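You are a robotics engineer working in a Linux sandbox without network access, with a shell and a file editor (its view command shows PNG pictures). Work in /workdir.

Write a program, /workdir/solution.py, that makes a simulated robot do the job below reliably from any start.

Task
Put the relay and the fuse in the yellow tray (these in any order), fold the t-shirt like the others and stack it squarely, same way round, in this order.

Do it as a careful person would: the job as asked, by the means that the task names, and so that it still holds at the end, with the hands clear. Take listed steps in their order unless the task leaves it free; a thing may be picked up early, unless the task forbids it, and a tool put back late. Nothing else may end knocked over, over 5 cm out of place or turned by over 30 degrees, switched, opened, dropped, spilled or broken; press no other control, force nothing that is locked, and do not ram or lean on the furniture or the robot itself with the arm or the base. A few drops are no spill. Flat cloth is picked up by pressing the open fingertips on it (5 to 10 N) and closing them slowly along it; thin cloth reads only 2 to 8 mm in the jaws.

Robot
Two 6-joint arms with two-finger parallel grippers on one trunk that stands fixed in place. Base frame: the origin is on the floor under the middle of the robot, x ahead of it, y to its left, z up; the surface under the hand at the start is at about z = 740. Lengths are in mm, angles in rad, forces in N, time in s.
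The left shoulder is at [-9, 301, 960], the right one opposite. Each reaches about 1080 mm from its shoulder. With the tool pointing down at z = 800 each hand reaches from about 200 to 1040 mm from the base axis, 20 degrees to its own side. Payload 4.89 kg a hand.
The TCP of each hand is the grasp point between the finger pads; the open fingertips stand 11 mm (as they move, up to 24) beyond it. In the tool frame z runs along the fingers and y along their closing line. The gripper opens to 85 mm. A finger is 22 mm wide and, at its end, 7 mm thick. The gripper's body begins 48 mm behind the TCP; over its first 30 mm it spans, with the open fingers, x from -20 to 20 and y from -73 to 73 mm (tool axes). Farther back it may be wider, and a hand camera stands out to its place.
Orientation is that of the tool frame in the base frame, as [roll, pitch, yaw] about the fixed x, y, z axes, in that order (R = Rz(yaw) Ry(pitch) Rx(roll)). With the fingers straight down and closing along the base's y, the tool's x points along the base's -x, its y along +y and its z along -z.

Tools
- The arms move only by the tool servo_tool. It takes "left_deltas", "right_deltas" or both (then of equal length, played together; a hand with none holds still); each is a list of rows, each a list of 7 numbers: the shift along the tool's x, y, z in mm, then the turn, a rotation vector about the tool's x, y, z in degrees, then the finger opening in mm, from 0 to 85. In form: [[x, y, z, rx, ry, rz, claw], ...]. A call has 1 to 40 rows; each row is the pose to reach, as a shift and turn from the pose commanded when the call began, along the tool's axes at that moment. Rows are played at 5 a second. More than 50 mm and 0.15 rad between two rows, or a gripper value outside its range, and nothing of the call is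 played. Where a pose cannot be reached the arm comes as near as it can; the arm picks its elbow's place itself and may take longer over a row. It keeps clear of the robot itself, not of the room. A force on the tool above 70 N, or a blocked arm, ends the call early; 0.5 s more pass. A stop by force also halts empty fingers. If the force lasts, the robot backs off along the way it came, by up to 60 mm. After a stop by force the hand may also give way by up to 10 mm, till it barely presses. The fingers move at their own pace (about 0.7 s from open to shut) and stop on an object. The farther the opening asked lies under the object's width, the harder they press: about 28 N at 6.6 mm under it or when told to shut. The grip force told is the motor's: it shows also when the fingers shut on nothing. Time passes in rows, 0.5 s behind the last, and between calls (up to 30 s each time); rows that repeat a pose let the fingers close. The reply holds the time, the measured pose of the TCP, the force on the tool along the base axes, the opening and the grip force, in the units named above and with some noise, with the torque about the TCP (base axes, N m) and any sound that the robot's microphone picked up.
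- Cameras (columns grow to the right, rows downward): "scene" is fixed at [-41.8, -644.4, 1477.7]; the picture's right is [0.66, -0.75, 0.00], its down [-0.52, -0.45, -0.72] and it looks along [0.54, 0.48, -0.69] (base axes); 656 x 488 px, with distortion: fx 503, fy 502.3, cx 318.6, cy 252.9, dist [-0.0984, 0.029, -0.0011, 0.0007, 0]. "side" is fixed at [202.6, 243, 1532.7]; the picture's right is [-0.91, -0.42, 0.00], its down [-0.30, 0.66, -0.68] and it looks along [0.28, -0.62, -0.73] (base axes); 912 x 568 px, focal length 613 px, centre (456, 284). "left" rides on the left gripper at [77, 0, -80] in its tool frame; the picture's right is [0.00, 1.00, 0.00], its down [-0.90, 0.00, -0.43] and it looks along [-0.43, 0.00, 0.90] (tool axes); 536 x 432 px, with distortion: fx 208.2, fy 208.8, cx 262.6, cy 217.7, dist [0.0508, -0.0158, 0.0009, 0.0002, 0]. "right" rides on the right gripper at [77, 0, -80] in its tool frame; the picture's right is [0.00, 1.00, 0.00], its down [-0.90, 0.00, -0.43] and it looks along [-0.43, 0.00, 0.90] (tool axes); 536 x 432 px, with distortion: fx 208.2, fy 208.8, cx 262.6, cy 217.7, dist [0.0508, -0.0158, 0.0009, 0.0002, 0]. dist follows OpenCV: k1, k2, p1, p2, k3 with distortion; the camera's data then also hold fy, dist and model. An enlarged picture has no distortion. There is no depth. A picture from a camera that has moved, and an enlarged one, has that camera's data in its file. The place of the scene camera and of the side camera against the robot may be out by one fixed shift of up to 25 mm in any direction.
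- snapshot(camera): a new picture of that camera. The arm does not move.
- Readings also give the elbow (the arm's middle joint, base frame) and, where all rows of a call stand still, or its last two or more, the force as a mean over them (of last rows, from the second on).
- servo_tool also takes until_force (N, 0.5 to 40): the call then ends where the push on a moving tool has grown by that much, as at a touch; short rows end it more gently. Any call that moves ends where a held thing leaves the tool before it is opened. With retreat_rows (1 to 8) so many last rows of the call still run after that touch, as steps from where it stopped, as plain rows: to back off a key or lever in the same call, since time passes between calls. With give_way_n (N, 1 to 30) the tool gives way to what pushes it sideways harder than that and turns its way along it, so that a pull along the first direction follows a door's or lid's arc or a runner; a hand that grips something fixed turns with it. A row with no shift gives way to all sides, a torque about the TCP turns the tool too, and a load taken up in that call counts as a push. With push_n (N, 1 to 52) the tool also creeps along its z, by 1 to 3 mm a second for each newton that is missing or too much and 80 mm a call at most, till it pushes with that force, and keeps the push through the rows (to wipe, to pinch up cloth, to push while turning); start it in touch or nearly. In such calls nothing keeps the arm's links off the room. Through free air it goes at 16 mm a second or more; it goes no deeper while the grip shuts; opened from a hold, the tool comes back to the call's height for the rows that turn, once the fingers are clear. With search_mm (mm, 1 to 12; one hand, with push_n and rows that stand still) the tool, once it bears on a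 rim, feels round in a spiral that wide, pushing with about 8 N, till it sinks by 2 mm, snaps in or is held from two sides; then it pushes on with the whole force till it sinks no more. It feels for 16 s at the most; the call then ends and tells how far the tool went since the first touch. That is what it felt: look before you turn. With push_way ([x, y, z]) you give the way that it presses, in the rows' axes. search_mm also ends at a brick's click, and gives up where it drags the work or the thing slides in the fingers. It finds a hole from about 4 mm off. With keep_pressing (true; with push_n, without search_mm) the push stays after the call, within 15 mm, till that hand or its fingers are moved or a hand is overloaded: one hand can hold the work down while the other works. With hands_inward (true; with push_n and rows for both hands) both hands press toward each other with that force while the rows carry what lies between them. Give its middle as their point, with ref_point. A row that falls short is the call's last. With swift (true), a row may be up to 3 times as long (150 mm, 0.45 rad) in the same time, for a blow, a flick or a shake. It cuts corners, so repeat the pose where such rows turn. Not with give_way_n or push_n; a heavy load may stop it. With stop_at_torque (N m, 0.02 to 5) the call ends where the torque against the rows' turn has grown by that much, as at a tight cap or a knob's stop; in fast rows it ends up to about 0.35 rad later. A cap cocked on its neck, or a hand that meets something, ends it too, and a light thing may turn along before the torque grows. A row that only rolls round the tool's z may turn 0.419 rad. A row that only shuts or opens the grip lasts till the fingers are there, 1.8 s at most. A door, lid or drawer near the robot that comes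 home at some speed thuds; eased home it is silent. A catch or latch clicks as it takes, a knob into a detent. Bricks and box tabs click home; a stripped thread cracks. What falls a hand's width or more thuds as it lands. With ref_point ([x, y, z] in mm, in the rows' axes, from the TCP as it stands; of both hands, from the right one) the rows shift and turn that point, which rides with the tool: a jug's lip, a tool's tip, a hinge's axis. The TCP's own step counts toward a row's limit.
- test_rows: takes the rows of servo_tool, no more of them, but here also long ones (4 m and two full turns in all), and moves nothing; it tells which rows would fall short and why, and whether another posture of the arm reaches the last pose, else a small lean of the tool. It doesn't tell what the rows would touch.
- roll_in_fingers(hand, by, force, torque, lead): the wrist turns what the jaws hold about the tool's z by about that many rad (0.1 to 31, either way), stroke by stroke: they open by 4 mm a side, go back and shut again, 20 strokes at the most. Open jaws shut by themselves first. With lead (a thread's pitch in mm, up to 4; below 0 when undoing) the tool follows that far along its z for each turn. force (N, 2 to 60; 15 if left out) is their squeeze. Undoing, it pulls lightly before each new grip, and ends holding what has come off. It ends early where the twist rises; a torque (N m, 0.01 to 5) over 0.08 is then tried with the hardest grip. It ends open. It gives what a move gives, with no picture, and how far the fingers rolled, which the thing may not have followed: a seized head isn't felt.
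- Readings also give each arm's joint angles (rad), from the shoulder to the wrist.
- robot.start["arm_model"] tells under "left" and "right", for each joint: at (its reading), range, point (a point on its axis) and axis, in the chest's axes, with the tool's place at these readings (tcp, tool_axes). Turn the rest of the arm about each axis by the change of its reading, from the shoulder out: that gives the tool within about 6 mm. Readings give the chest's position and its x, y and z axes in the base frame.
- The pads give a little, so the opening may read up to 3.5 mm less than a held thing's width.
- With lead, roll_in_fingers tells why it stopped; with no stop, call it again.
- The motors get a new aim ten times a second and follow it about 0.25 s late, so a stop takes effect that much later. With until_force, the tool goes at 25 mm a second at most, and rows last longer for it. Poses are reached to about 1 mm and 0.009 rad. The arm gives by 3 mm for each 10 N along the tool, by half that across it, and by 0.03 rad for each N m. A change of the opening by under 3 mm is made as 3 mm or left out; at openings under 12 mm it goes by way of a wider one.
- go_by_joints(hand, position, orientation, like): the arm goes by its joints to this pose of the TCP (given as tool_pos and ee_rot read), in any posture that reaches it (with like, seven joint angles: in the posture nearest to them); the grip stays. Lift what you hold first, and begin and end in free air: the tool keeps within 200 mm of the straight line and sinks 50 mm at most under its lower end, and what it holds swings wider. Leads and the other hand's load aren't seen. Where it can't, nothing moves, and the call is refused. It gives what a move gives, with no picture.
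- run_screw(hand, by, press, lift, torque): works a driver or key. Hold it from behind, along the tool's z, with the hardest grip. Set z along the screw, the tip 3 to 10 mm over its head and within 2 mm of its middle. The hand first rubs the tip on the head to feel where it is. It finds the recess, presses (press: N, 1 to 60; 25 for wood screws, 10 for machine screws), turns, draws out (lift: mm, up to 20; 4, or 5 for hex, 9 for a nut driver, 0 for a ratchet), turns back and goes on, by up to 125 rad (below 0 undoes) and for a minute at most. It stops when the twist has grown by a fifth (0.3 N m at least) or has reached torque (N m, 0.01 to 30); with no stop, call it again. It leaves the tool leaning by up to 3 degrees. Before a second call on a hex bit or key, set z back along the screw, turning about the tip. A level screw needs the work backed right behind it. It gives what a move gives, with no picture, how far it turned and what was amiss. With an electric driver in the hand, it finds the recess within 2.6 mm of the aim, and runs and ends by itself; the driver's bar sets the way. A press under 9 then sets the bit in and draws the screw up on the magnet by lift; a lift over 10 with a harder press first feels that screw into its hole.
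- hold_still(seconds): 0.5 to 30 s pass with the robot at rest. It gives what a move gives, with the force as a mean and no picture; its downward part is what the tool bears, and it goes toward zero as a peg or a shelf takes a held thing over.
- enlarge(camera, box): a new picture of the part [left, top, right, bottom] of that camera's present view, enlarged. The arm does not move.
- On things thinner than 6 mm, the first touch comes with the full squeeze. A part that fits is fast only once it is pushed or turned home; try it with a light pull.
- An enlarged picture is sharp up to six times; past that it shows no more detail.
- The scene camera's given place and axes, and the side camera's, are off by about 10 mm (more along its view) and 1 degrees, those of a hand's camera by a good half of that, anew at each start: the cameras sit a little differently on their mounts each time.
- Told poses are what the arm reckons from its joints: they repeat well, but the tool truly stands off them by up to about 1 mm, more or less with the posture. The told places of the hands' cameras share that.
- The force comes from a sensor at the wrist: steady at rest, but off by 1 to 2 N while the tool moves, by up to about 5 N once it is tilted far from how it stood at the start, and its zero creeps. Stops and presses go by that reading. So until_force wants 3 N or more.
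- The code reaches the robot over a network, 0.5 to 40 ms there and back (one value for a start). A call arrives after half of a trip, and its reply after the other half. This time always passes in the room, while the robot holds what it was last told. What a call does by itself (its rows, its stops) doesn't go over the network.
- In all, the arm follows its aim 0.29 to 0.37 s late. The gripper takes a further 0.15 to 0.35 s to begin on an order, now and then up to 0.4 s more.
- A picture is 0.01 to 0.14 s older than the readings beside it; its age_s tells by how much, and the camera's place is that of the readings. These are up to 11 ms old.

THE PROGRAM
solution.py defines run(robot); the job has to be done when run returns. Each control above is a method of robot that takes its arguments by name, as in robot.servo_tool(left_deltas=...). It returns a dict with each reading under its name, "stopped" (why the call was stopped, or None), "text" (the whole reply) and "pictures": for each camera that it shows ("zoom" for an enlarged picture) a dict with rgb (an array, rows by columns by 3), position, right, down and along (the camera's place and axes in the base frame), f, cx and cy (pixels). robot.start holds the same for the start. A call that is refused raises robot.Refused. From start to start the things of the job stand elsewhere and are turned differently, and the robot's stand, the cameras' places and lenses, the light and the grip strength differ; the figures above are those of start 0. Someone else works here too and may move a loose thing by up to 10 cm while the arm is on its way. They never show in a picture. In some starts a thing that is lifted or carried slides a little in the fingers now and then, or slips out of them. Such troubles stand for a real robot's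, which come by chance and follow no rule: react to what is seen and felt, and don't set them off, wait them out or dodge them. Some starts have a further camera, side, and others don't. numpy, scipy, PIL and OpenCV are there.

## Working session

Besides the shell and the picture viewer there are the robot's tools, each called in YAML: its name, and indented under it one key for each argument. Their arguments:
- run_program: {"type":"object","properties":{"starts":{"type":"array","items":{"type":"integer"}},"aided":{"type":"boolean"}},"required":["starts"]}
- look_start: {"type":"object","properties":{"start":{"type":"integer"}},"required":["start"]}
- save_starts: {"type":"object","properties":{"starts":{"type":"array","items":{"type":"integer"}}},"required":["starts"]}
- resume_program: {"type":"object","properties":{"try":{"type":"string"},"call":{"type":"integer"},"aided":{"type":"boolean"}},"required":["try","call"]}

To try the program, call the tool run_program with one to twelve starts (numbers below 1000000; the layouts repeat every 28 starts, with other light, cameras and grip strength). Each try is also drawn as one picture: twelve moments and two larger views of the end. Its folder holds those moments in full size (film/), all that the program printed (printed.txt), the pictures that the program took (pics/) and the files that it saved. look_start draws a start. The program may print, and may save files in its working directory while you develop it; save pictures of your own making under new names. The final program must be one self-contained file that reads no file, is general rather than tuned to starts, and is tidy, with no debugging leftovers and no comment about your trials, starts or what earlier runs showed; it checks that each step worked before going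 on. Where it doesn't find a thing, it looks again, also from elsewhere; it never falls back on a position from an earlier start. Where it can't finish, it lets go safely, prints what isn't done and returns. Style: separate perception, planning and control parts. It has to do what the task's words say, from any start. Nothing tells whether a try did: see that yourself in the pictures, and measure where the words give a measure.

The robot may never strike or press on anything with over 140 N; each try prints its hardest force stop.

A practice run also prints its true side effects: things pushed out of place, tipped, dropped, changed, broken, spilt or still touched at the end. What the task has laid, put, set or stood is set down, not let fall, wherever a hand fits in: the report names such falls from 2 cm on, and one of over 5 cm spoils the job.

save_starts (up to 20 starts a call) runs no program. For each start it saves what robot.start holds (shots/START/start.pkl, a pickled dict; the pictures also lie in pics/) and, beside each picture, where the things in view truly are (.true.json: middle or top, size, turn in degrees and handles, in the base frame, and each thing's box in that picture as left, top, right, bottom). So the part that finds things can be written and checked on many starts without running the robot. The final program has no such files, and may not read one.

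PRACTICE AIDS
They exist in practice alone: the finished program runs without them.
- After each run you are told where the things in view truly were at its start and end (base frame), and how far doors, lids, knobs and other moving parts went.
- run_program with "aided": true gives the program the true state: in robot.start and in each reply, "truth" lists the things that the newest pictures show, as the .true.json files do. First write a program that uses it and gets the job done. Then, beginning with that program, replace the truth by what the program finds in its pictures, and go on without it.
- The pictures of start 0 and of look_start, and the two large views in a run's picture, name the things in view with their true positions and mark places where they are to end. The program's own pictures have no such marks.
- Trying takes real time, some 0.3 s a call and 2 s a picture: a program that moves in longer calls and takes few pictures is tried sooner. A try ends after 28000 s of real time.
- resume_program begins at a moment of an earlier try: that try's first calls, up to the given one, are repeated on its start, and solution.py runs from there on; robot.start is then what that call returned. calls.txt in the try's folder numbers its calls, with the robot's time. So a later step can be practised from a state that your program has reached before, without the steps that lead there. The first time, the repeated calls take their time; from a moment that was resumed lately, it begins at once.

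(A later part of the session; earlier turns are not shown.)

run_program:
  starts: [100,101,102,103,104,105,106,107,108,109,110,111]
  aided: false

```text
start 100: the program ran to its end; ended at 756 s after 454 calls; force stops 0; side effects: none; picture: runs/021_start100/film.png
truly, at the start (base frame, mm): relay middle [523.0, 38.0, 758.0], turned 123.0 degrees; yellow tray top [690.0, 205.0, 744.0], turned -90.0 degrees; fuse middle [540.0, 212.0, 765.0], turned 28.0 degrees; orange t-shirt middle [716.0, -181.0, 785.0], its own corners (two of the hem, then the upper outer ends) [[719.0, -169.0, 795.0], [630.0, -186.0, 741.0], [695.0, -165.0, 741.0], [708.0, -306.0, 741.0]], the middle of its top edge [709.0, -219.0, 744.0], 13% lying open; yellow tray middle [690.0, 205.0, 755.0], turned -90.0 degrees; grey plug middle [455.0, 431.0, 746.0], turned -90.0 degrees; green plug middle [495.0, 443.0, 746.0], turned -90.0 degrees; brown plug middle [535.0, 455.0, 746.0], turned -90.0 degrees; black plug middle [615.0, 443.0, 746.0], turned -90.0 degrees; blue plug middle [575.0, 455.0, 746.0], turned -90.0 degrees
truly, at the end (base frame, mm): relay middle [730.0, 202.0, 762.0], turned 180.0 degrees; yellow tray top [690.0, 203.0, 744.0], turned -90.0 degrees; fuse middle [646.0, 196.0, 769.0], turned 35.0 degrees; orange t-shirt middle [648.0, -677.0, 792.0], its own corners (two of the hem, then the upper outer ends) [[758.0, -681.0, 785.0], [799.0, -735.0, 786.0], [701.0, -650.0, 802.0], [703.0, -734.0, 780.0]], the middle of its top edge [824.0, -647.0, 781.0], 28% lying open; yellow tray middle [690.0, 203.0, 755.0], turned -90.0 degrees; folded orange t-shirt middle [663.0, -672.0, 769.0], turned -86.0 degrees; folded orange t-shirt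 middle [665.0, -667.0, 749.0], turned -86.0 degrees; black plug middle [615.0, 443.0, 746.0], turned -88.0 degrees; blue plug middle [575.0, 455.0, 746.0], turned -90.0 degrees; wire reel middle [1000.0, 235.0, 763.0], turned -90.0 degrees; brown plug middle [535.0, 455.0, 746.0], turned -90.0 degrees; green plug middle [495.0, 443.0, 746.0], turned -90.0 degrees; link knob middle [732.0, 580.0, 830.0], turned to -45.0 degrees (shut -45.0, open 45.0); grey plug middle [455.0, 431.0, 746.0], turned -90.0 degrees; wire reel middle [950.0, -765.0, 763.0], turned -90.0 degrees
truly, parts that move: link knob turns from -45 (shut) to 45 (open) degrees: -45 at the start, -45 to -45 on the way, -45 at the end
The shirt needs another try: cloth sticks out of the stack.

start 101: the program ran to its end; ended at 1260 s after 739 calls; force stops 0; side effects: none; picture: runs/021_start101/film.png
truly, at the start (base frame, mm): relay middle [505.0, 166.0, 758.0], turned -178.0 degrees; yellow tray top [740.0, 255.0, 744.0], turned -90.0 degrees; fuse middle [623.0, 175.0, 765.0], turned 59.0 degrees; orange t-shirt middle [727.0, -170.0, 785.0], its own corners (two of the hem, then the upper outer ends) [[721.0, -159.0, 795.0], [663.0, -229.0, 741.0], [700.0, -171.0, 741.0], [801.0, -271.0, 741.0]], the middle of its top edge [745.0, -204.0, 744.0], 13% lying open; yellow tray middle [740.0, 255.0, 755.0], turned -90.0 degrees; black plug middle [665.0, 493.0, 746.0], turned -90.0 degrees; blue plug middle [625.0, 505.0, 746.0], turned -90.0 degrees; brown plug middle [585.0, 505.0, 746.0], turned -90.0 degrees; green plug middle [545.0, 493.0, 746.0], turned -90.0 degrees; grey plug middle [505.0, 481.0, 746.0], turned -90.0 degrees; link knob middle [782.0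, 630.0, 830.0], turned to -45.0 degrees (shut -45.0, open 45.0)
truly, at the end (base frame, mm): relay middle [779.0, 252.0, 762.0], turned -180.0 degrees; yellow tray top [739.0, 252.0, 744.0], turned -90.0 degrees; fuse middle [704.0, 252.0, 769.0], turned 57.0 degrees; orange t-shirt middle [660.0, -589.0, 796.0], its own corners (two of the hem, then the upper outer ends) [[747.0, -624.0, 781.0], [795.0, -625.0, 781.0], [718.0, -540.0, 787.0], [710.0, -641.0, 785.0]], the middle of its top edge [844.0, -558.0, 781.0], 26% lying open; yellow tray middle [739.0, 252.0, 755.0], turned -90.0 degrees; black plug middle [665.0, 493.0, 746.0], turned -90.0 degrees; folded orange t-shirt middle [698.0, -581.0, 769.0], turned -84.0 degrees; blue plug middle [625.0, 505.0, 746.0], turned -90.0 degrees; folded orange t-shirt middle [707.0, -577.0, 749.0], turned -86.0 degrees; wire reel middle [1050.0, 285.0, 763.0], turned -90.0 degrees; brown plug middle [585.0, 505.0, 746.0], turned -90.0 degrees; green plug middle [545.0, 493.0, 746.0], turned -90.0 degrees; link knob middle [782.0, 630.0, 830.0], turned to -45.0 degrees (shut -45.0, open 45.0); grey plug middle [505.0, 481.0, 746.0], turned -90.0 degrees
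truly, parts that move: link knob turns from -45 (shut) to 45 (open) degrees: -45 at the start, -45 to -45 on the way, -45 at the end
The shirt needs another try: the shirt does not lie smooth with its collar on top.
The shirt needs another try: the shirt does not lie smooth with its collar on top.
The shirt needs another try: cloth sticks out of the stack.
Not done: folding and stacking the shirt, as it does not come to lie neatly.

start 102: the program ran to its end; ended at 1046 s after 623 calls; force stops 0; side effects: none; picture: runs/021_start102/film.png
truly, at the start (base frame, mm): relay middle [377.0, 116.0, 758.0], turned 152.0 degrees; yellow tray top [590.0, 205.0, 744.0], turned -90.0 degrees; fuse middle [448.0, 91.0, 765.0], turned 22.0 degrees; orange t-shirt middle [687.0, -250.0, 785.0], its own corners (two of the hem, then the upper outer ends) [[684.0, -238.0, 795.0], [610.0, -290.0, 741.0], [660.0, -244.0, 741.0], [732.0, -367.0, 741.0]], the middle of its top edge [696.0, -287.0, 744.0], 13% lying open; yellow tray middle [590.0, 205.0, 755.0], turned -90.0 degrees; black plug middle [515.0, 443.0, 746.0], turned -90.0 degrees; blue plug middle [475.0, 455.0, 746.0], turned -90.0 degrees; brown plug middle [435.0, 455.0, 746.0], turned -90.0 degrees; green plug middle [395.0, 443.0, 746.0], turned -90.0 degrees; link knob middle [632.0, 580.0, 830.0], turned to -45.0 degrees (shut -45.0, open 45.0); grey plug middle [355.0, 431.0, 746.0], turned -90.0 degrees
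truly, at the end (base frame, mm): relay middle [626.0, 214.0, 762.0], turned -178.0 degrees; yellow tray top [595.0, 207.0, 744.0], turned -90.0 degrees; fuse middle [552.0, 205.0, 769.0], turned 60.0 degrees; orange t-shirt middle [561.0, -696.0, 797.0], its own corners (two of the hem, then the upper outer ends) [[650.0, -649.0, 791.0], [596.0, -740.0, 796.0], [635.0, -694.0, 791.0], [595.0, -709.0, 780.0]], the middle of its top edge [725.0, -634.0, 781.0], 27% lying open; yellow tray middle [595.0, 207.0, 755.0], turned -90.0 degrees; folded orange t-shirt middle [586.0, -695.0, 769.0], turned -93.0 degrees; black plug middle [515.0, 443.0, 746.0], turned -90.0 degrees; wire reel middle [900.0, 235.0, 763.0], turned -90.0 degrees; blue plug middle [475.0, 455.0, 746.0], turned -90.0 degrees; brown plug middle [435.0, 455.0, 746.0], turned -90.0 degrees; link knob middle [632.0, 580.0, 830.0], turned to -45.0 degrees (shut -45.0, open 45.0); wire reel middle [850.0, -765.0, 763.0], turned -90.0 degrees; green plug middle [395.0, 443.0, 746.0], turned -90.0 degrees; grey plug middle [355.0, 431.0, 746.0], turned -90.0 degrees
truly, parts that move: link knob turns from -45 (shut) to 45 (open) degrees: -45 at the start, -45 to -45 on the way, -45 at the end
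The shirt needs another try: cloth sticks out of the stack.
The shirt needs another try: cloth sticks out of the stack.
Not done: folding and stacking the shirt, as it does not come to lie neatly.

start 103: the program ran to its end; ended at 1183 s after 745 calls; force stops 0; side effects: none; picture: runs/021_start103/film.png
truly, at the start (base frame, mm): relay middle [563.0, 331.0, 758.0], turned 32.0 degrees; yellow tray top [690.0, 305.0, 744.0], turned -90.0 degrees; fuse middle [677.0, 178.0, 765.0], turned -88.0 degrees; orange t-shirt middle [779.0, -174.0, 785.0], its own corners (two of the hem, then the upper outer ends) [[774.0, -163.0, 795.0], [711.0, -228.0, 741.0], [752.0, -174.0, 741.0], [845.0, -281.0, 741.0]], the middle of its top edge [795.0, -210.0, 744.0], 13% lying open; yellow tray middle [690.0, 305.0, 755.0], turned -90.0 degrees; grey plug middle [455.0, 531.0, 746.0], turned -90.0 degrees; green plug middle [495.0, 543.0, 746.0], turned -90.0 degrees; black plug middle [615.0, 543.0, 746.0], turned -90.0 degrees; brown plug middle [535.0, 555.0, 746.0], turned -90.0 degrees; blue plug middle [575.0, 555.0, 746.0], turned -90.0 degrees
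truly, at the end (base frame, mm): relay middle [726.0, 307.0, 762.0], turned 0.0 degrees; yellow tray top [689.0, 307.0, 744.0], turned -90.0 degrees; fuse middle [654.0, 309.0, 769.0], turned -49.0 degrees; orange t-shirt middle [653.0, -496.0, 793.0], its own corners (two of the hem, then the upper outer ends) [[765.0, -505.0, 781.0], [755.0, -524.0, 787.0], [710.0, -503.0, 790.0], [688.0, -557.0, 780.0]], the middle of its top edge [830.0, -482.0, 781.0], 28% lying open; yellow tray middle [689.0, 307.0, 755.0], turned -90.0 degrees; black plug middle [615.0, 543.0, 746.0], turned -90.0 degrees; blue plug middle [575.0, 555.0, 746.0], turned -90.0 degrees; wire reel middle [1000.0, 335.0, 763.0], turned -90.0 degrees; brown plug middle [535.0, 555.0, 746.0], turned -90.0 degrees; green plug middle [495.0, 543.0, 746.0], turned -90.0 degrees; link knob middle [732.0, 680.0, 830.0], turned to -45.0 degrees (shut -45.0, open 45.0); grey plug middle [455.0, 531.0, 746.0], turned -90.0 degrees
truly, parts that move: link knob turns from -45 (shut) to 45 (open) degrees: -45 at the start, -45 to -45 on the way, -45 at the end
The shirt needs another try: cloth sticks out of the stack.
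The shirt needs another try: the pile is not to be seen.
The shirt needs another try: the pile is not to be seen.
The shirt needs another try: the pile is not to be seen.
The shirt needs another try: cloth sticks out of the stack.
Not done: folding and stacking the shirt, as it does not come to lie neatly.

start 104: the program ran to its end; ended at 415 s after 250 calls; force stops 0; side effects: none; picture: runs/021_start104/film.png
truly, at the start (base frame, mm): relay middle [368.0, 305.0, 758.0], turned 129.0 degrees; yellow tray top [490.0, 205.0, 744.0], turned -90.0 degrees; fuse middle [331.0, 95.0, 765.0], turned 166.0 degrees; orange t-shirt middle [530.0, -185.0, 785.0], its own corners (two of the hem, then the upper outer ends) [[530.0, -173.0, 795.0], [447.0, -210.0, 741.0], [505.0, -175.0, 741.0], [552.0, -309.0, 741.0]], the middle of its top edge [532.0, -224.0, 744.0], 13% lying open; wire reel middle [800.0, 235.0, 763.0], turned -90.0 degrees; link knob middle [532.0, 580.0, 830.0], turned to -45.0 degrees (shut -45.0, open 45.0); yellow tray middle [490.0, 205.0, 755.0], turned -90.0 degrees; black plug middle [415.0, 443.0, 746.0], turned -90.0 degrees; blue plug middle [375.0, 455.0, 746.0], turned -90.0 degrees
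truly, at the end (base frame, mm): relay middle [522.0, 204.0, 762.0], turned 0.0 degrees; yellow tray top [490.0, 205.0, 744.0], turned -90.0 degrees; fuse middle [456.0, 206.0, 769.0], turned 117.0 degrees; orange t-shirt middle [428.0, -719.0, 790.0], its own corners (two of the hem, then the upper outer ends) [[548.0, -710.0, 781.0], [594.0, -802.0, 784.0], [486.0, -703.0, 789.0], [462.0, -790.0, 781.0]], the middle of its top edge [605.0, -690.0, 781.0], 28% lying open; yellow tray middle [490.0, 205.0, 755.0], turned -90.0 degrees; black plug middle [415.0, 443.0, 746.0], turned -90.0 degrees; blue plug middle [375.0, 455.0, 746.0], turned -90.0 degrees; wire reel middle [800.0, 235.0, 763.0], turned -90.0 degrees; brown plug middle [335.0, 455.0, 746.0], turned -90.0 degrees; green plug middle [295.0, 443.0, 746.0], turned -90.0 degrees; link knob middle [532.0, 580.0, 830.0], turned to -45.0 degrees (shut -45.0, open 45.0); grey plug middle [255.0, 431.0, 746.0], turned -90.0 degrees
truly, parts that move: link knob turns from -45 (shut) to 45 (open) degrees: -45 at the start, -45 to -45 on the way, -45 at the end

start 105: the program ran to its end; ended at 1063 s after 631 calls; force stops 0; side effects: none; picture: runs/021_start105/film.png
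truly, at the start (base frame, mm): relay middle [732.0, 38.0, 758.0], turned 92.0 degrees; yellow tray top [790.0, 205.0, 744.0], turned -90.0 degrees; fuse middle [668.0, 19.0, 765.0], turned -101.0 degrees; orange t-shirt middle [849.0, -161.0, 785.0], its own corners (two of the hem, then the upper outer ends) [[852.0, -150.0, 795.0], [762.0, -157.0, 741.0], [829.0, -143.0, 741.0], [828.0, -285.0, 741.0]], the middle of its top edge [838.0, -198.0, 744.0], 13% lying open; grey plug middle [555.0, 431.0, 746.0], turned -90.0 degrees; green plug middle [595.0, 443.0, 746.0], turned -90.0 degrees; yellow tray middle [790.0, 205.0, 755.0], turned -90.0 degrees; brown plug middle [635.0, 455.0, 746.0], turned -90.0 degrees; blue plug middle [675.0, 455.0, 746.0], turned -90.0 degrees; black plug middle [715.0, 443.0, 746.0], turned -90.0 degrees
truly, at the end (base frame, mm): relay middle [826.0, 206.0, 762.0], turned 91.0 degrees; yellow tray top [791.0, 206.0, 744.0], turned -90.0 degrees; fuse middle [761.0, 170.0, 755.0], turned 160.0 degrees; orange t-shirt middle [747.0, -724.0, 795.0], its own corners (two of the hem, then the upper outer ends) [[841.0, -655.0, 782.0], [888.0, -801.0, 791.0], [823.0, -722.0, 780.0], [742.0, -751.0, 782.0]], the middle of its top edge [924.0, -720.0, 781.0], 28% lying open; yellow tray middle [791.0, 206.0, 755.0], turned -90.0 degrees; black plug middle [715.0, 443.0, 746.0], turned -90.0 degrees; blue plug middle [675.0, 455.0, 746.0], turned -90.0 degrees; folded orange t-shirt middle [773.0, -714.0, 769.0], turned -86.0 degrees; wire reel middle [1100.0, 235.0, 763.0], turned -90.0 degrees; brown plug middle [635.0, 455.0, 746.0], turned -90.0 degrees; folded orange t-shirt middle [782.0, -709.0, 749.0], turned -87.0 degrees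; green plug middle [595.0, 443.0, 746.0], turned -90.0 degrees; link knob middle [832.0, 580.0, 830.0], turned to -45.0 degrees (shut -45.0, open 45.0); grey plug middle [555.0, 431.0, 746.0], turned -90.0 degrees
truly, parts that move: link knob turns from -45 (shut) to 45 (open) degrees: -45 at the start, -45 to -45 on the way, -45 at the end
The shirt needs another try: the shirt does not lie where it was laid.
The shirt needs another try: cloth sticks out of the stack.
The shirt needs another try: cloth sticks out of the stack.
Not done: folding and stacking the shirt, as it does not come to lie neatly.

start 106: the program ran to its end; ended at 1156 s after 717 calls; force stops 0; side effects: none; picture: runs/021_start106/film.png
truly, at the start (base frame, mm): relay middle [290.0, 170.0, 758.0], turned 12.0 degrees; yellow tray top [540.0, 255.0, 744.0], turned -90.0 degrees; fuse middle [391.0, 82.0, 765.0], turned 89.0 degrees; orange t-shirt middle [590.0, -113.0, 785.0], its own corners (two of the hem, then the upper outer ends) [[593.0, -101.0, 795.0], [503.0, -109.0, 741.0], [570.0, -95.0, 741.0], [570.0, -237.0, 741.0]], the middle of its top edge [579.0, -150.0, 744.0], 13% lying open; yellow tray middle [540.0, 255.0, 755.0], turned -90.0 degrees; wire reel middle [850.0, 285.0, 763.0], turned -90.0 degrees; black plug middle [465.0, 493.0, 746.0], turned -90.0 degrees; link knob middle [582.0, 630.0, 830.0], turned to -45.0 degrees (shut -45.0, open 45.0); blue plug middle [425.0, 505.0, 746.0], turned -90.0 degrees; brown plug middle [385.0, 505.0, 746.0], turned -90.0 degrees
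truly, at the end (base frame, mm): relay middle [581.0, 252.0, 763.0], turned 0.0 degrees; yellow tray top [539.0, 256.0, 745.0], turned -90.0 degrees; fuse middle [507.0, 254.0, 771.0], turned 117.0 degrees; orange t-shirt middle [432.0, -35.0, 746.0], its own corners (two of the hem, then the upper outer ends) [[252.0, 275.0, 743.0], [603.0, 57.0, 742.0], [304.0, -400.0, 757.0], [724.0, 105.0, 747.0]], the middle of its top edge [566.0, -243.0, 742.0], 60% lying open; yellow tray middle [539.0, 256.0, 756.0], turned -90.0 degrees; folded orange t-shirt middle [511.0, -573.0, 769.0], turned -87.0 degrees; black plug middle [465.0, 493.0, 746.0], turned -90.0 degrees; folded orange t-shirt middle [527.0, -568.0, 749.0], turned -88.0 degrees; blue plug middle [425.0, 505.0, 746.0], turned -90.0 degrees; wire reel middle [859.0, 296.0, 763.0], turned -110.0 degrees; brown plug middle [385.0, 505.0, 746.0], turned -90.0 degrees; green plug middle [345.0, 493.0, 746.0], turned -90.0 degrees; link knob middle [582.0, 630.0, 830.0], turned to -45.0 degrees (shut -45.0, open 45.0); grey plug middle [305.0, 481.0, 746.0], turned -90.0 degrees
truly, parts that move: link knob turns from -45 (shut) to 45 (open) degrees: -45 at the start, -45 to -45 on the way, -45 at the end
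The shirt needs another try: the shirt slipped from the fingers.
The shirt needs another try: the shirt does not lie smooth with its collar on top.
The shirt needs another try: the shirt does not lie smooth with its collar on top.
The shirt needs another try: the shirt slipped from the fingers.
The shirt needs another try: the shirt does not come open.
Not done: folding and stacking the shirt, as it does not come to lie neatly.

start 107: the program ran to its end; ended at 1099 s after 614 calls; force stops 0; side effects: none; picture: runs/021_start107/film.png
truly, at the start (base frame, mm): relay middle [523.0, 120.0, 758.0], turned 56.0 degrees; yellow tray top [690.0, 205.0, 744.0], turned -90.0 degrees; fuse middle [532.0, 270.0, 765.0], turned -138.0 degrees; orange t-shirt middle [697.0, -220.0, 785.0], its own corners (two of the hem, then the upper outer ends) [[698.0, -208.0, 795.0], [612.0, -237.0, 741.0], [673.0, -207.0, 741.0], [707.0, -345.0, 741.0]], the middle of its top edge [695.0, -258.0, 744.0], 13% lying open; yellow tray middle [690.0, 205.0, 755.0], turned -90.0 degrees; green plug middle [495.0, 443.0, 746.0], turned -90.0 degrees; grey plug middle [455.0, 431.0, 746.0], turned -90.0 degrees; brown plug middle [535.0, 455.0, 746.0], turned -90.0 degrees; blue plug middle [575.0, 455.0, 746.0], turned -90.0 degrees; black plug middle [615.0, 443.0, 746.0], turned -90.0 degrees
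truly, at the end (base frame, mm): relay middle [726.0, 207.0, 762.0], turned 0.0 degrees; yellow tray top [690.0, 205.0, 744.0], turned -90.0 degrees; fuse middle [650.0, 205.0, 769.0], turned -136.0 degrees; orange t-shirt middle [586.0, -575.0, 794.0], its own corners (two of the hem, then the upper outer ends) [[520.0, -649.0, 783.0], [496.0, -470.0, 742.0], [692.0, -593.0, 784.0], [624.0, -683.0, 780.0]], the middle of its top edge [813.0, -591.0, 781.0], 28% lying open; yellow tray middle [690.0, 205.0, 755.0], turned -90.0 degrees; black plug middle [615.0, 443.0, 746.0], turned -88.0 degrees; blue plug middle [575.0, 455.0, 746.0], turned -82.0 degrees; wire reel middle [1000.0, 235.0, 763.0], turned -90.0 degrees; brown plug middle [535.0, 455.0, 746.0], turned -90.0 degrees; green plug middle [495.0, 443.0, 746.0], turned -90.0 degrees; link knob middle [732.0, 580.0, 830.0], turned to -45.0 degrees (shut -45.0, open 45.0); grey plug middle [455.0, 431.0, 746.0], turned -90.0 degrees
truly, parts that move: link knob turns from -45 (shut) to 45 (open) degrees: -45 at the start, -45 to -45 on the way, -45 at the end
The shirt needs another try: cloth sticks out of the stack.
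The shirt needs another try: cloth sticks out of the stack.
The shirt needs another try: cloth sticks out of the stack.
Not done: folding and stacking the shirt, as it does not come to lie neatly.

start 108: the program ran to its end; ended at 1157 s after 700 calls; force stops 0; side effects: none; picture: runs/021_start108/film.png
truly, at the start (base frame, mm): relay middle [269.0, 185.0, 758.0], turned -145.0 degrees; yellow tray top [490.0, 205.0, 744.0], turned -90.0 degrees; fuse middle [319.0, 136.0, 765.0], turned -176.0 degrees; orange t-shirt middle [588.0, -281.0, 785.0], its own corners (two of the hem, then the upper outer ends) [[586.0, -269.0, 795.0], [508.0, -314.0, 741.0], [562.0, -273.0, 741.0], [622.0, -401.0, 741.0]], the middle of its top edge [594.0, -319.0, 744.0], 13% lying open; wire reel middle [800.0, 235.0, 763.0], turned -90.0 degrees; yellow tray middle [490.0, 205.0, 755.0], turned -90.0 degrees; link knob middle [532.0, 580.0, 830.0], turned to -45.0 degrees (shut -45.0, open 45.0); black plug middle [415.0, 443.0, 746.0], turned -90.0 degrees
truly, at the end (base frame, mm): relay middle [525.0, 204.0, 765.0], turned 91.0 degrees; yellow tray top [489.0, 204.0, 747.0], turned -89.0 degrees; fuse middle [450.0, 203.0, 772.0], turned 133.0 degrees; orange t-shirt middle [507.0, -63.0, 746.0], its own corners (two of the hem, then the upper outer ends) [[619.0, 237.0, 744.0], [334.0, 281.0, 746.0], [177.0, -206.0, 730.0], [610.0, -224.0, 749.0]], the middle of its top edge [520.0, -358.0, 742.0], 84% lying open; yellow tray middle [489.0, 204.0, 758.0], turned -89.0 degrees; folded orange t-shirt middle [452.0, -684.0, 769.0], turned -88.0 degrees; black plug middle [415.0, 443.0, 746.0], turned -90.0 degrees; folded orange t-shirt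 middle [467.0, -681.0, 749.0], turned -89.0 degrees; blue plug middle [375.0, 455.0, 746.0], turned -90.0 degrees; brown plug middle [335.0, 455.0, 746.0], turned -90.0 degrees; wire reel middle [824.0, 253.0, 763.0], turned -105.0 degrees; green plug middle [295.0, 443.0, 746.0], turned -90.0 degrees; link knob middle [532.0, 580.0, 830.0], turned to -45.0 degrees (shut -45.0, open 45.0); grey plug middle [255.0, 431.0, 746.0], turned -90.0 degrees
truly, parts that move: link knob turns from -45 (shut) to 45 (open) degrees: -45 at the start, -45 to -45 on the way, -45 at the end
The shirt needs another try: the shirt does not lie smooth with its collar on top.
The shirt needs another try: the shirt does not lie smooth with its collar on top.
The shirt needs another try: the shirt does not come open.
Not done: folding and stacking the shirt, as it does not come to lie neatly.

start 109: the program ran to its end; ended at 1208 s after 730 calls; force stops 1, the hardest at 70 N; side effects: none; picture: runs/021_start109/film.png
truly, at the start (base frame, mm): relay middle [273.0, 162.0, 758.0], turned -4.0 degrees; yellow tray top [490.0, 105.0, 744.0], turned -90.0 degrees; fuse middle [395.0, -24.0, 765.0], turned 79.0 degrees; orange t-shirt middle [516.0, -273.0, 785.0], its own corners (two of the hem, then the upper outer ends) [[518.0, -261.0, 795.0], [431.0, -285.0, 741.0], [494.0, -258.0, 741.0], [519.0, -398.0, 741.0]], the middle of its top edge [512.0, -311.0, 744.0], 13% lying open; yellow tray middle [490.0, 105.0, 755.0], turned -90.0 degrees; wire reel middle [800.0, 135.0, 763.0], turned -90.0 degrees; link knob middle [532.0, 480.0, 830.0], turned to -45.0 degrees (shut -45.0, open 45.0); black plug middle [415.0, 343.0, 746.0], turned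 -90.0 degrees
truly, at the end (base frame, mm): relay middle [527.0, 109.0, 762.0], turned 0.0 degrees; yellow tray top [489.0, 109.0, 744.0], turned -90.0 degrees; fuse middle [451.0, 105.0, 769.0], turned 134.0 degrees; orange t-shirt middle [440.0, -728.0, 794.0], its own corners (two of the hem, then the upper outer ends) [[597.0, -642.0, 781.0], [542.0, -730.0, 781.0], [498.0, -696.0, 802.0], [467.0, -758.0, 780.0]], the middle of its top edge [613.0, -699.0, 781.0], 27% lying open; yellow tray middle [489.0, 109.0, 755.0], turned -90.0 degrees; black plug middle [415.0, 343.0, 746.0], turned -90.0 degrees; folded orange t-shirt middle [468.0, -715.0, 769.0], turned -88.0 degrees; blue plug middle [375.0, 355.0, 746.0], turned -90.0 degrees; folded orange t-shirt middle [478.0, -713.0, 749.0], turned -89.0 degrees; brown plug middle [335.0, 355.0, 746.0], turned -90.0 degrees; wire reel middle [810.0, 148.0, 763.0], turned -99.0 degrees; green plug middle [295.0, 343.0, 746.0], turned -90.0 degrees; grey plug middle [255.0, 331.0, 746.0], turned -90.0 degrees
truly, parts that move: link knob turns from -45 (shut) to 45 (open) degrees: -45 at the start, -45 to -45 on the way, -45 at the end
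The shirt needs another try: a move was cut short: stopped in row 9 (right hand): the force on the tool passed its limit at 70 N (the readings are from after the stop); the commanded pose is now the measured one.
The shirt needs another try: the shirt does not lie smooth with its collar on top.
The shirt needs another try: the shirt does not lie smooth with its collar on top.
The shirt needs another try: the shirt does not lie smooth with its collar on top.
Not done: folding and stacking the shirt, as it does not come to lie neatly.

start 110: the program ran to its end; ended at 1072 s after 640 calls; force stops 0; side effects: none; picture: runs/021_start110/film.png
truly, at the start (base frame, mm): relay middle [424.0, 200.0, 758.0], turned -42.0 degrees; yellow tray top [490.0, 305.0, 744.0], turned -90.0 degrees; fuse middle [280.0, 318.0, 765.0], turned 89.0 degrees; orange t-shirt middle [561.0, -129.0, 785.0], its own corners (two of the hem, then the upper outer ends) [[559.0, -118.0, 795.0], [486.0, -171.0, 741.0], [535.0, -124.0, 741.0], [609.0, -246.0, 741.0]], the middle of its top edge [571.0, -167.0, 744.0], 13% lying open; yellow tray middle [490.0, 305.0, 755.0], turned -90.0 degrees; black plug middle [415.0, 543.0, 746.0], turned -90.0 degrees; link knob middle [532.0, 680.0, 830.0], turned to -45.0 degrees (shut -45.0, open 45.0); blue plug middle [375.0, 555.0, 746.0], turned -90.0 degrees; wire reel middle [800.0, 335.0, 763.0], turned -90.0 degrees; brown plug middle [335.0, 555.0, 746.0], turned -90.0 degrees; green plug middle [295.0, 543.0, 746.0], turned -90.0 degrees
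truly, at the end (base frame, mm): relay middle [531.0, 313.0, 762.0], turned -90.0 degrees; yellow tray top [489.0, 312.0, 744.0], turned -90.0 degrees; fuse middle [455.0, 310.0, 769.0], turned 25.0 degrees; orange t-shirt middle [459.0, -576.0, 793.0], its own corners (two of the hem, then the upper outer ends) [[601.0, -517.0, 783.0], [577.0, -623.0, 790.0], [474.0, -574.0, 798.0], [508.0, -650.0, 781.0]], the middle of its top edge [626.0, -548.0, 781.0], 26% lying open; yellow tray middle [489.0, 312.0, 755.0], turned -90.0 degrees; folded orange t-shirt middle [474.0, -561.0, 769.0], turned -86.0 degrees; folded orange t-shirt middle [483.0, -555.0, 749.0], turned -86.0 degrees; black plug middle [415.0, 543.0, 746.0], turned -90.0 degrees; blue plug middle [375.0, 555.0, 746.0], turned -90.0 degrees; wire reel middle [800.0, 335.0, 763.0], turned -90.0 degrees; brown plug middle [335.0, 555.0, 746.0], turned -90.0 degrees; link knob middle [532.0, 680.0, 830.0], turned to -45.0 degrees (shut -45.0, open 45.0); green plug middle [295.0, 543.0, 746.0], turned -90.0 degrees; wire reel middle [751.0, -665.0, 763.0], turned -90.0 degrees; grey plug middle [255.0, 531.0, 746.0], turned -90.0 degrees
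truly, parts that move: link knob turns from -45 (shut) to 45 (open) degrees: -45 at the start, -45 to -45 on the way, -45 at the end
The shirt needs another try: cloth sticks out of the stack.
The shirt needs another try: the shirt does not lie smooth with its collar on top.
The shirt needs another try: the shirt slipped from the fingers.

start 111: the program ran to its end; ended at 1186 s after 752 calls; force stops 0; side effects: none; picture: runs/021_start111/film.png
truly, at the start (base frame, mm): relay middle [556.0, -41.0, 758.0], turned 178.0 degrees; yellow tray top [580.0, 179.0, 744.0], turned -5.0 degrees; fuse middle [701.0, -49.0, 765.0], turned -139.0 degrees; orange t-shirt middle [798.0, -227.0, 785.0], its own corners (two of the hem, then the upper outer ends) [[801.0, -216.0, 795.0], [711.0, -225.0, 741.0], [778.0, -210.0, 741.0], [779.0, -352.0, 741.0]], the middle of its top edge [787.0, -265.0, 744.0], 13% lying open; yellow tray middle [580.0, 179.0, 755.0], turned -5.0 degrees; black plug middle [665.0, 393.0, 746.0], turned -90.0 degrees; blue plug middle [625.0, 405.0, 746.0], turned -90.0 degrees; brown plug middle [585.0, 405.0, 746.0], turned -90.0 degrees; green plug middle [545.0, 393.0, 746.0], turned -90.0 degrees; grey plug middle [505.0, 381.0, 746.0], turned -90.0 degrees; link knob middle [782.0, 530.0, 830.0], turned to -45.0 degrees (shut -45.0, open 45.0)
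truly, at the end (base frame, mm): relay middle [569.0, 224.0, 762.0], turned 85.0 degrees; yellow tray top [575.0, 186.0, 744.0], turned -5.0 degrees; fuse middle [566.0, 159.0, 755.0], turned -5.0 degrees; orange t-shirt middle [706.0, -713.0, 793.0], its own corners (two of the hem, then the upper outer ends) [[841.0, -651.0, 786.0], [817.0, -752.0, 789.0], [746.0, -723.0, 784.0], [745.0, -795.0, 782.0]], the middle of its top edge [873.0, -688.0, 782.0], 27% lying open; yellow tray middle [575.0, 186.0, 755.0], turned -5.0 degrees; grey plug middle [505.0, 381.0, 746.0], turned -90.0 degrees; green plug middle [545.0, 393.0, 746.0], turned -90.0 degrees; brown plug middle [585.0, 405.0, 746.0], turned -90.0 degrees; blue plug middle [625.0, 405.0, 746.0], turned -90.0 degrees; black plug middle [665.0, 393.0, 746.0], turned -90.0 degrees; link knob middle [782.0, 530.0, 830.0], turned to -45.0 degrees (shut -45.0, open 45.0)
truly, parts that move: link knob turns from -45 (shut) to 45 (open) degrees: -45 at the start, -45 to -45 on the way, -45 at the end
Trying again: the fuse is no longer where it was.
Trying again: the fuse is no longer where it was.
Not done: putting the relay and the fuse in the tray, as the fuse is not to be seen.
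The shirt needs another try: the shirt slipped from the fingers.
The shirt needs another try: the shirt slipped from the fingers.
The shirt needs another try: the shirt slipped from the fingers.
The shirt needs another try: the shirt does not lie smooth with its collar on top.
Not done: folding and stacking the shirt, as it does not come to lie neatly.
```

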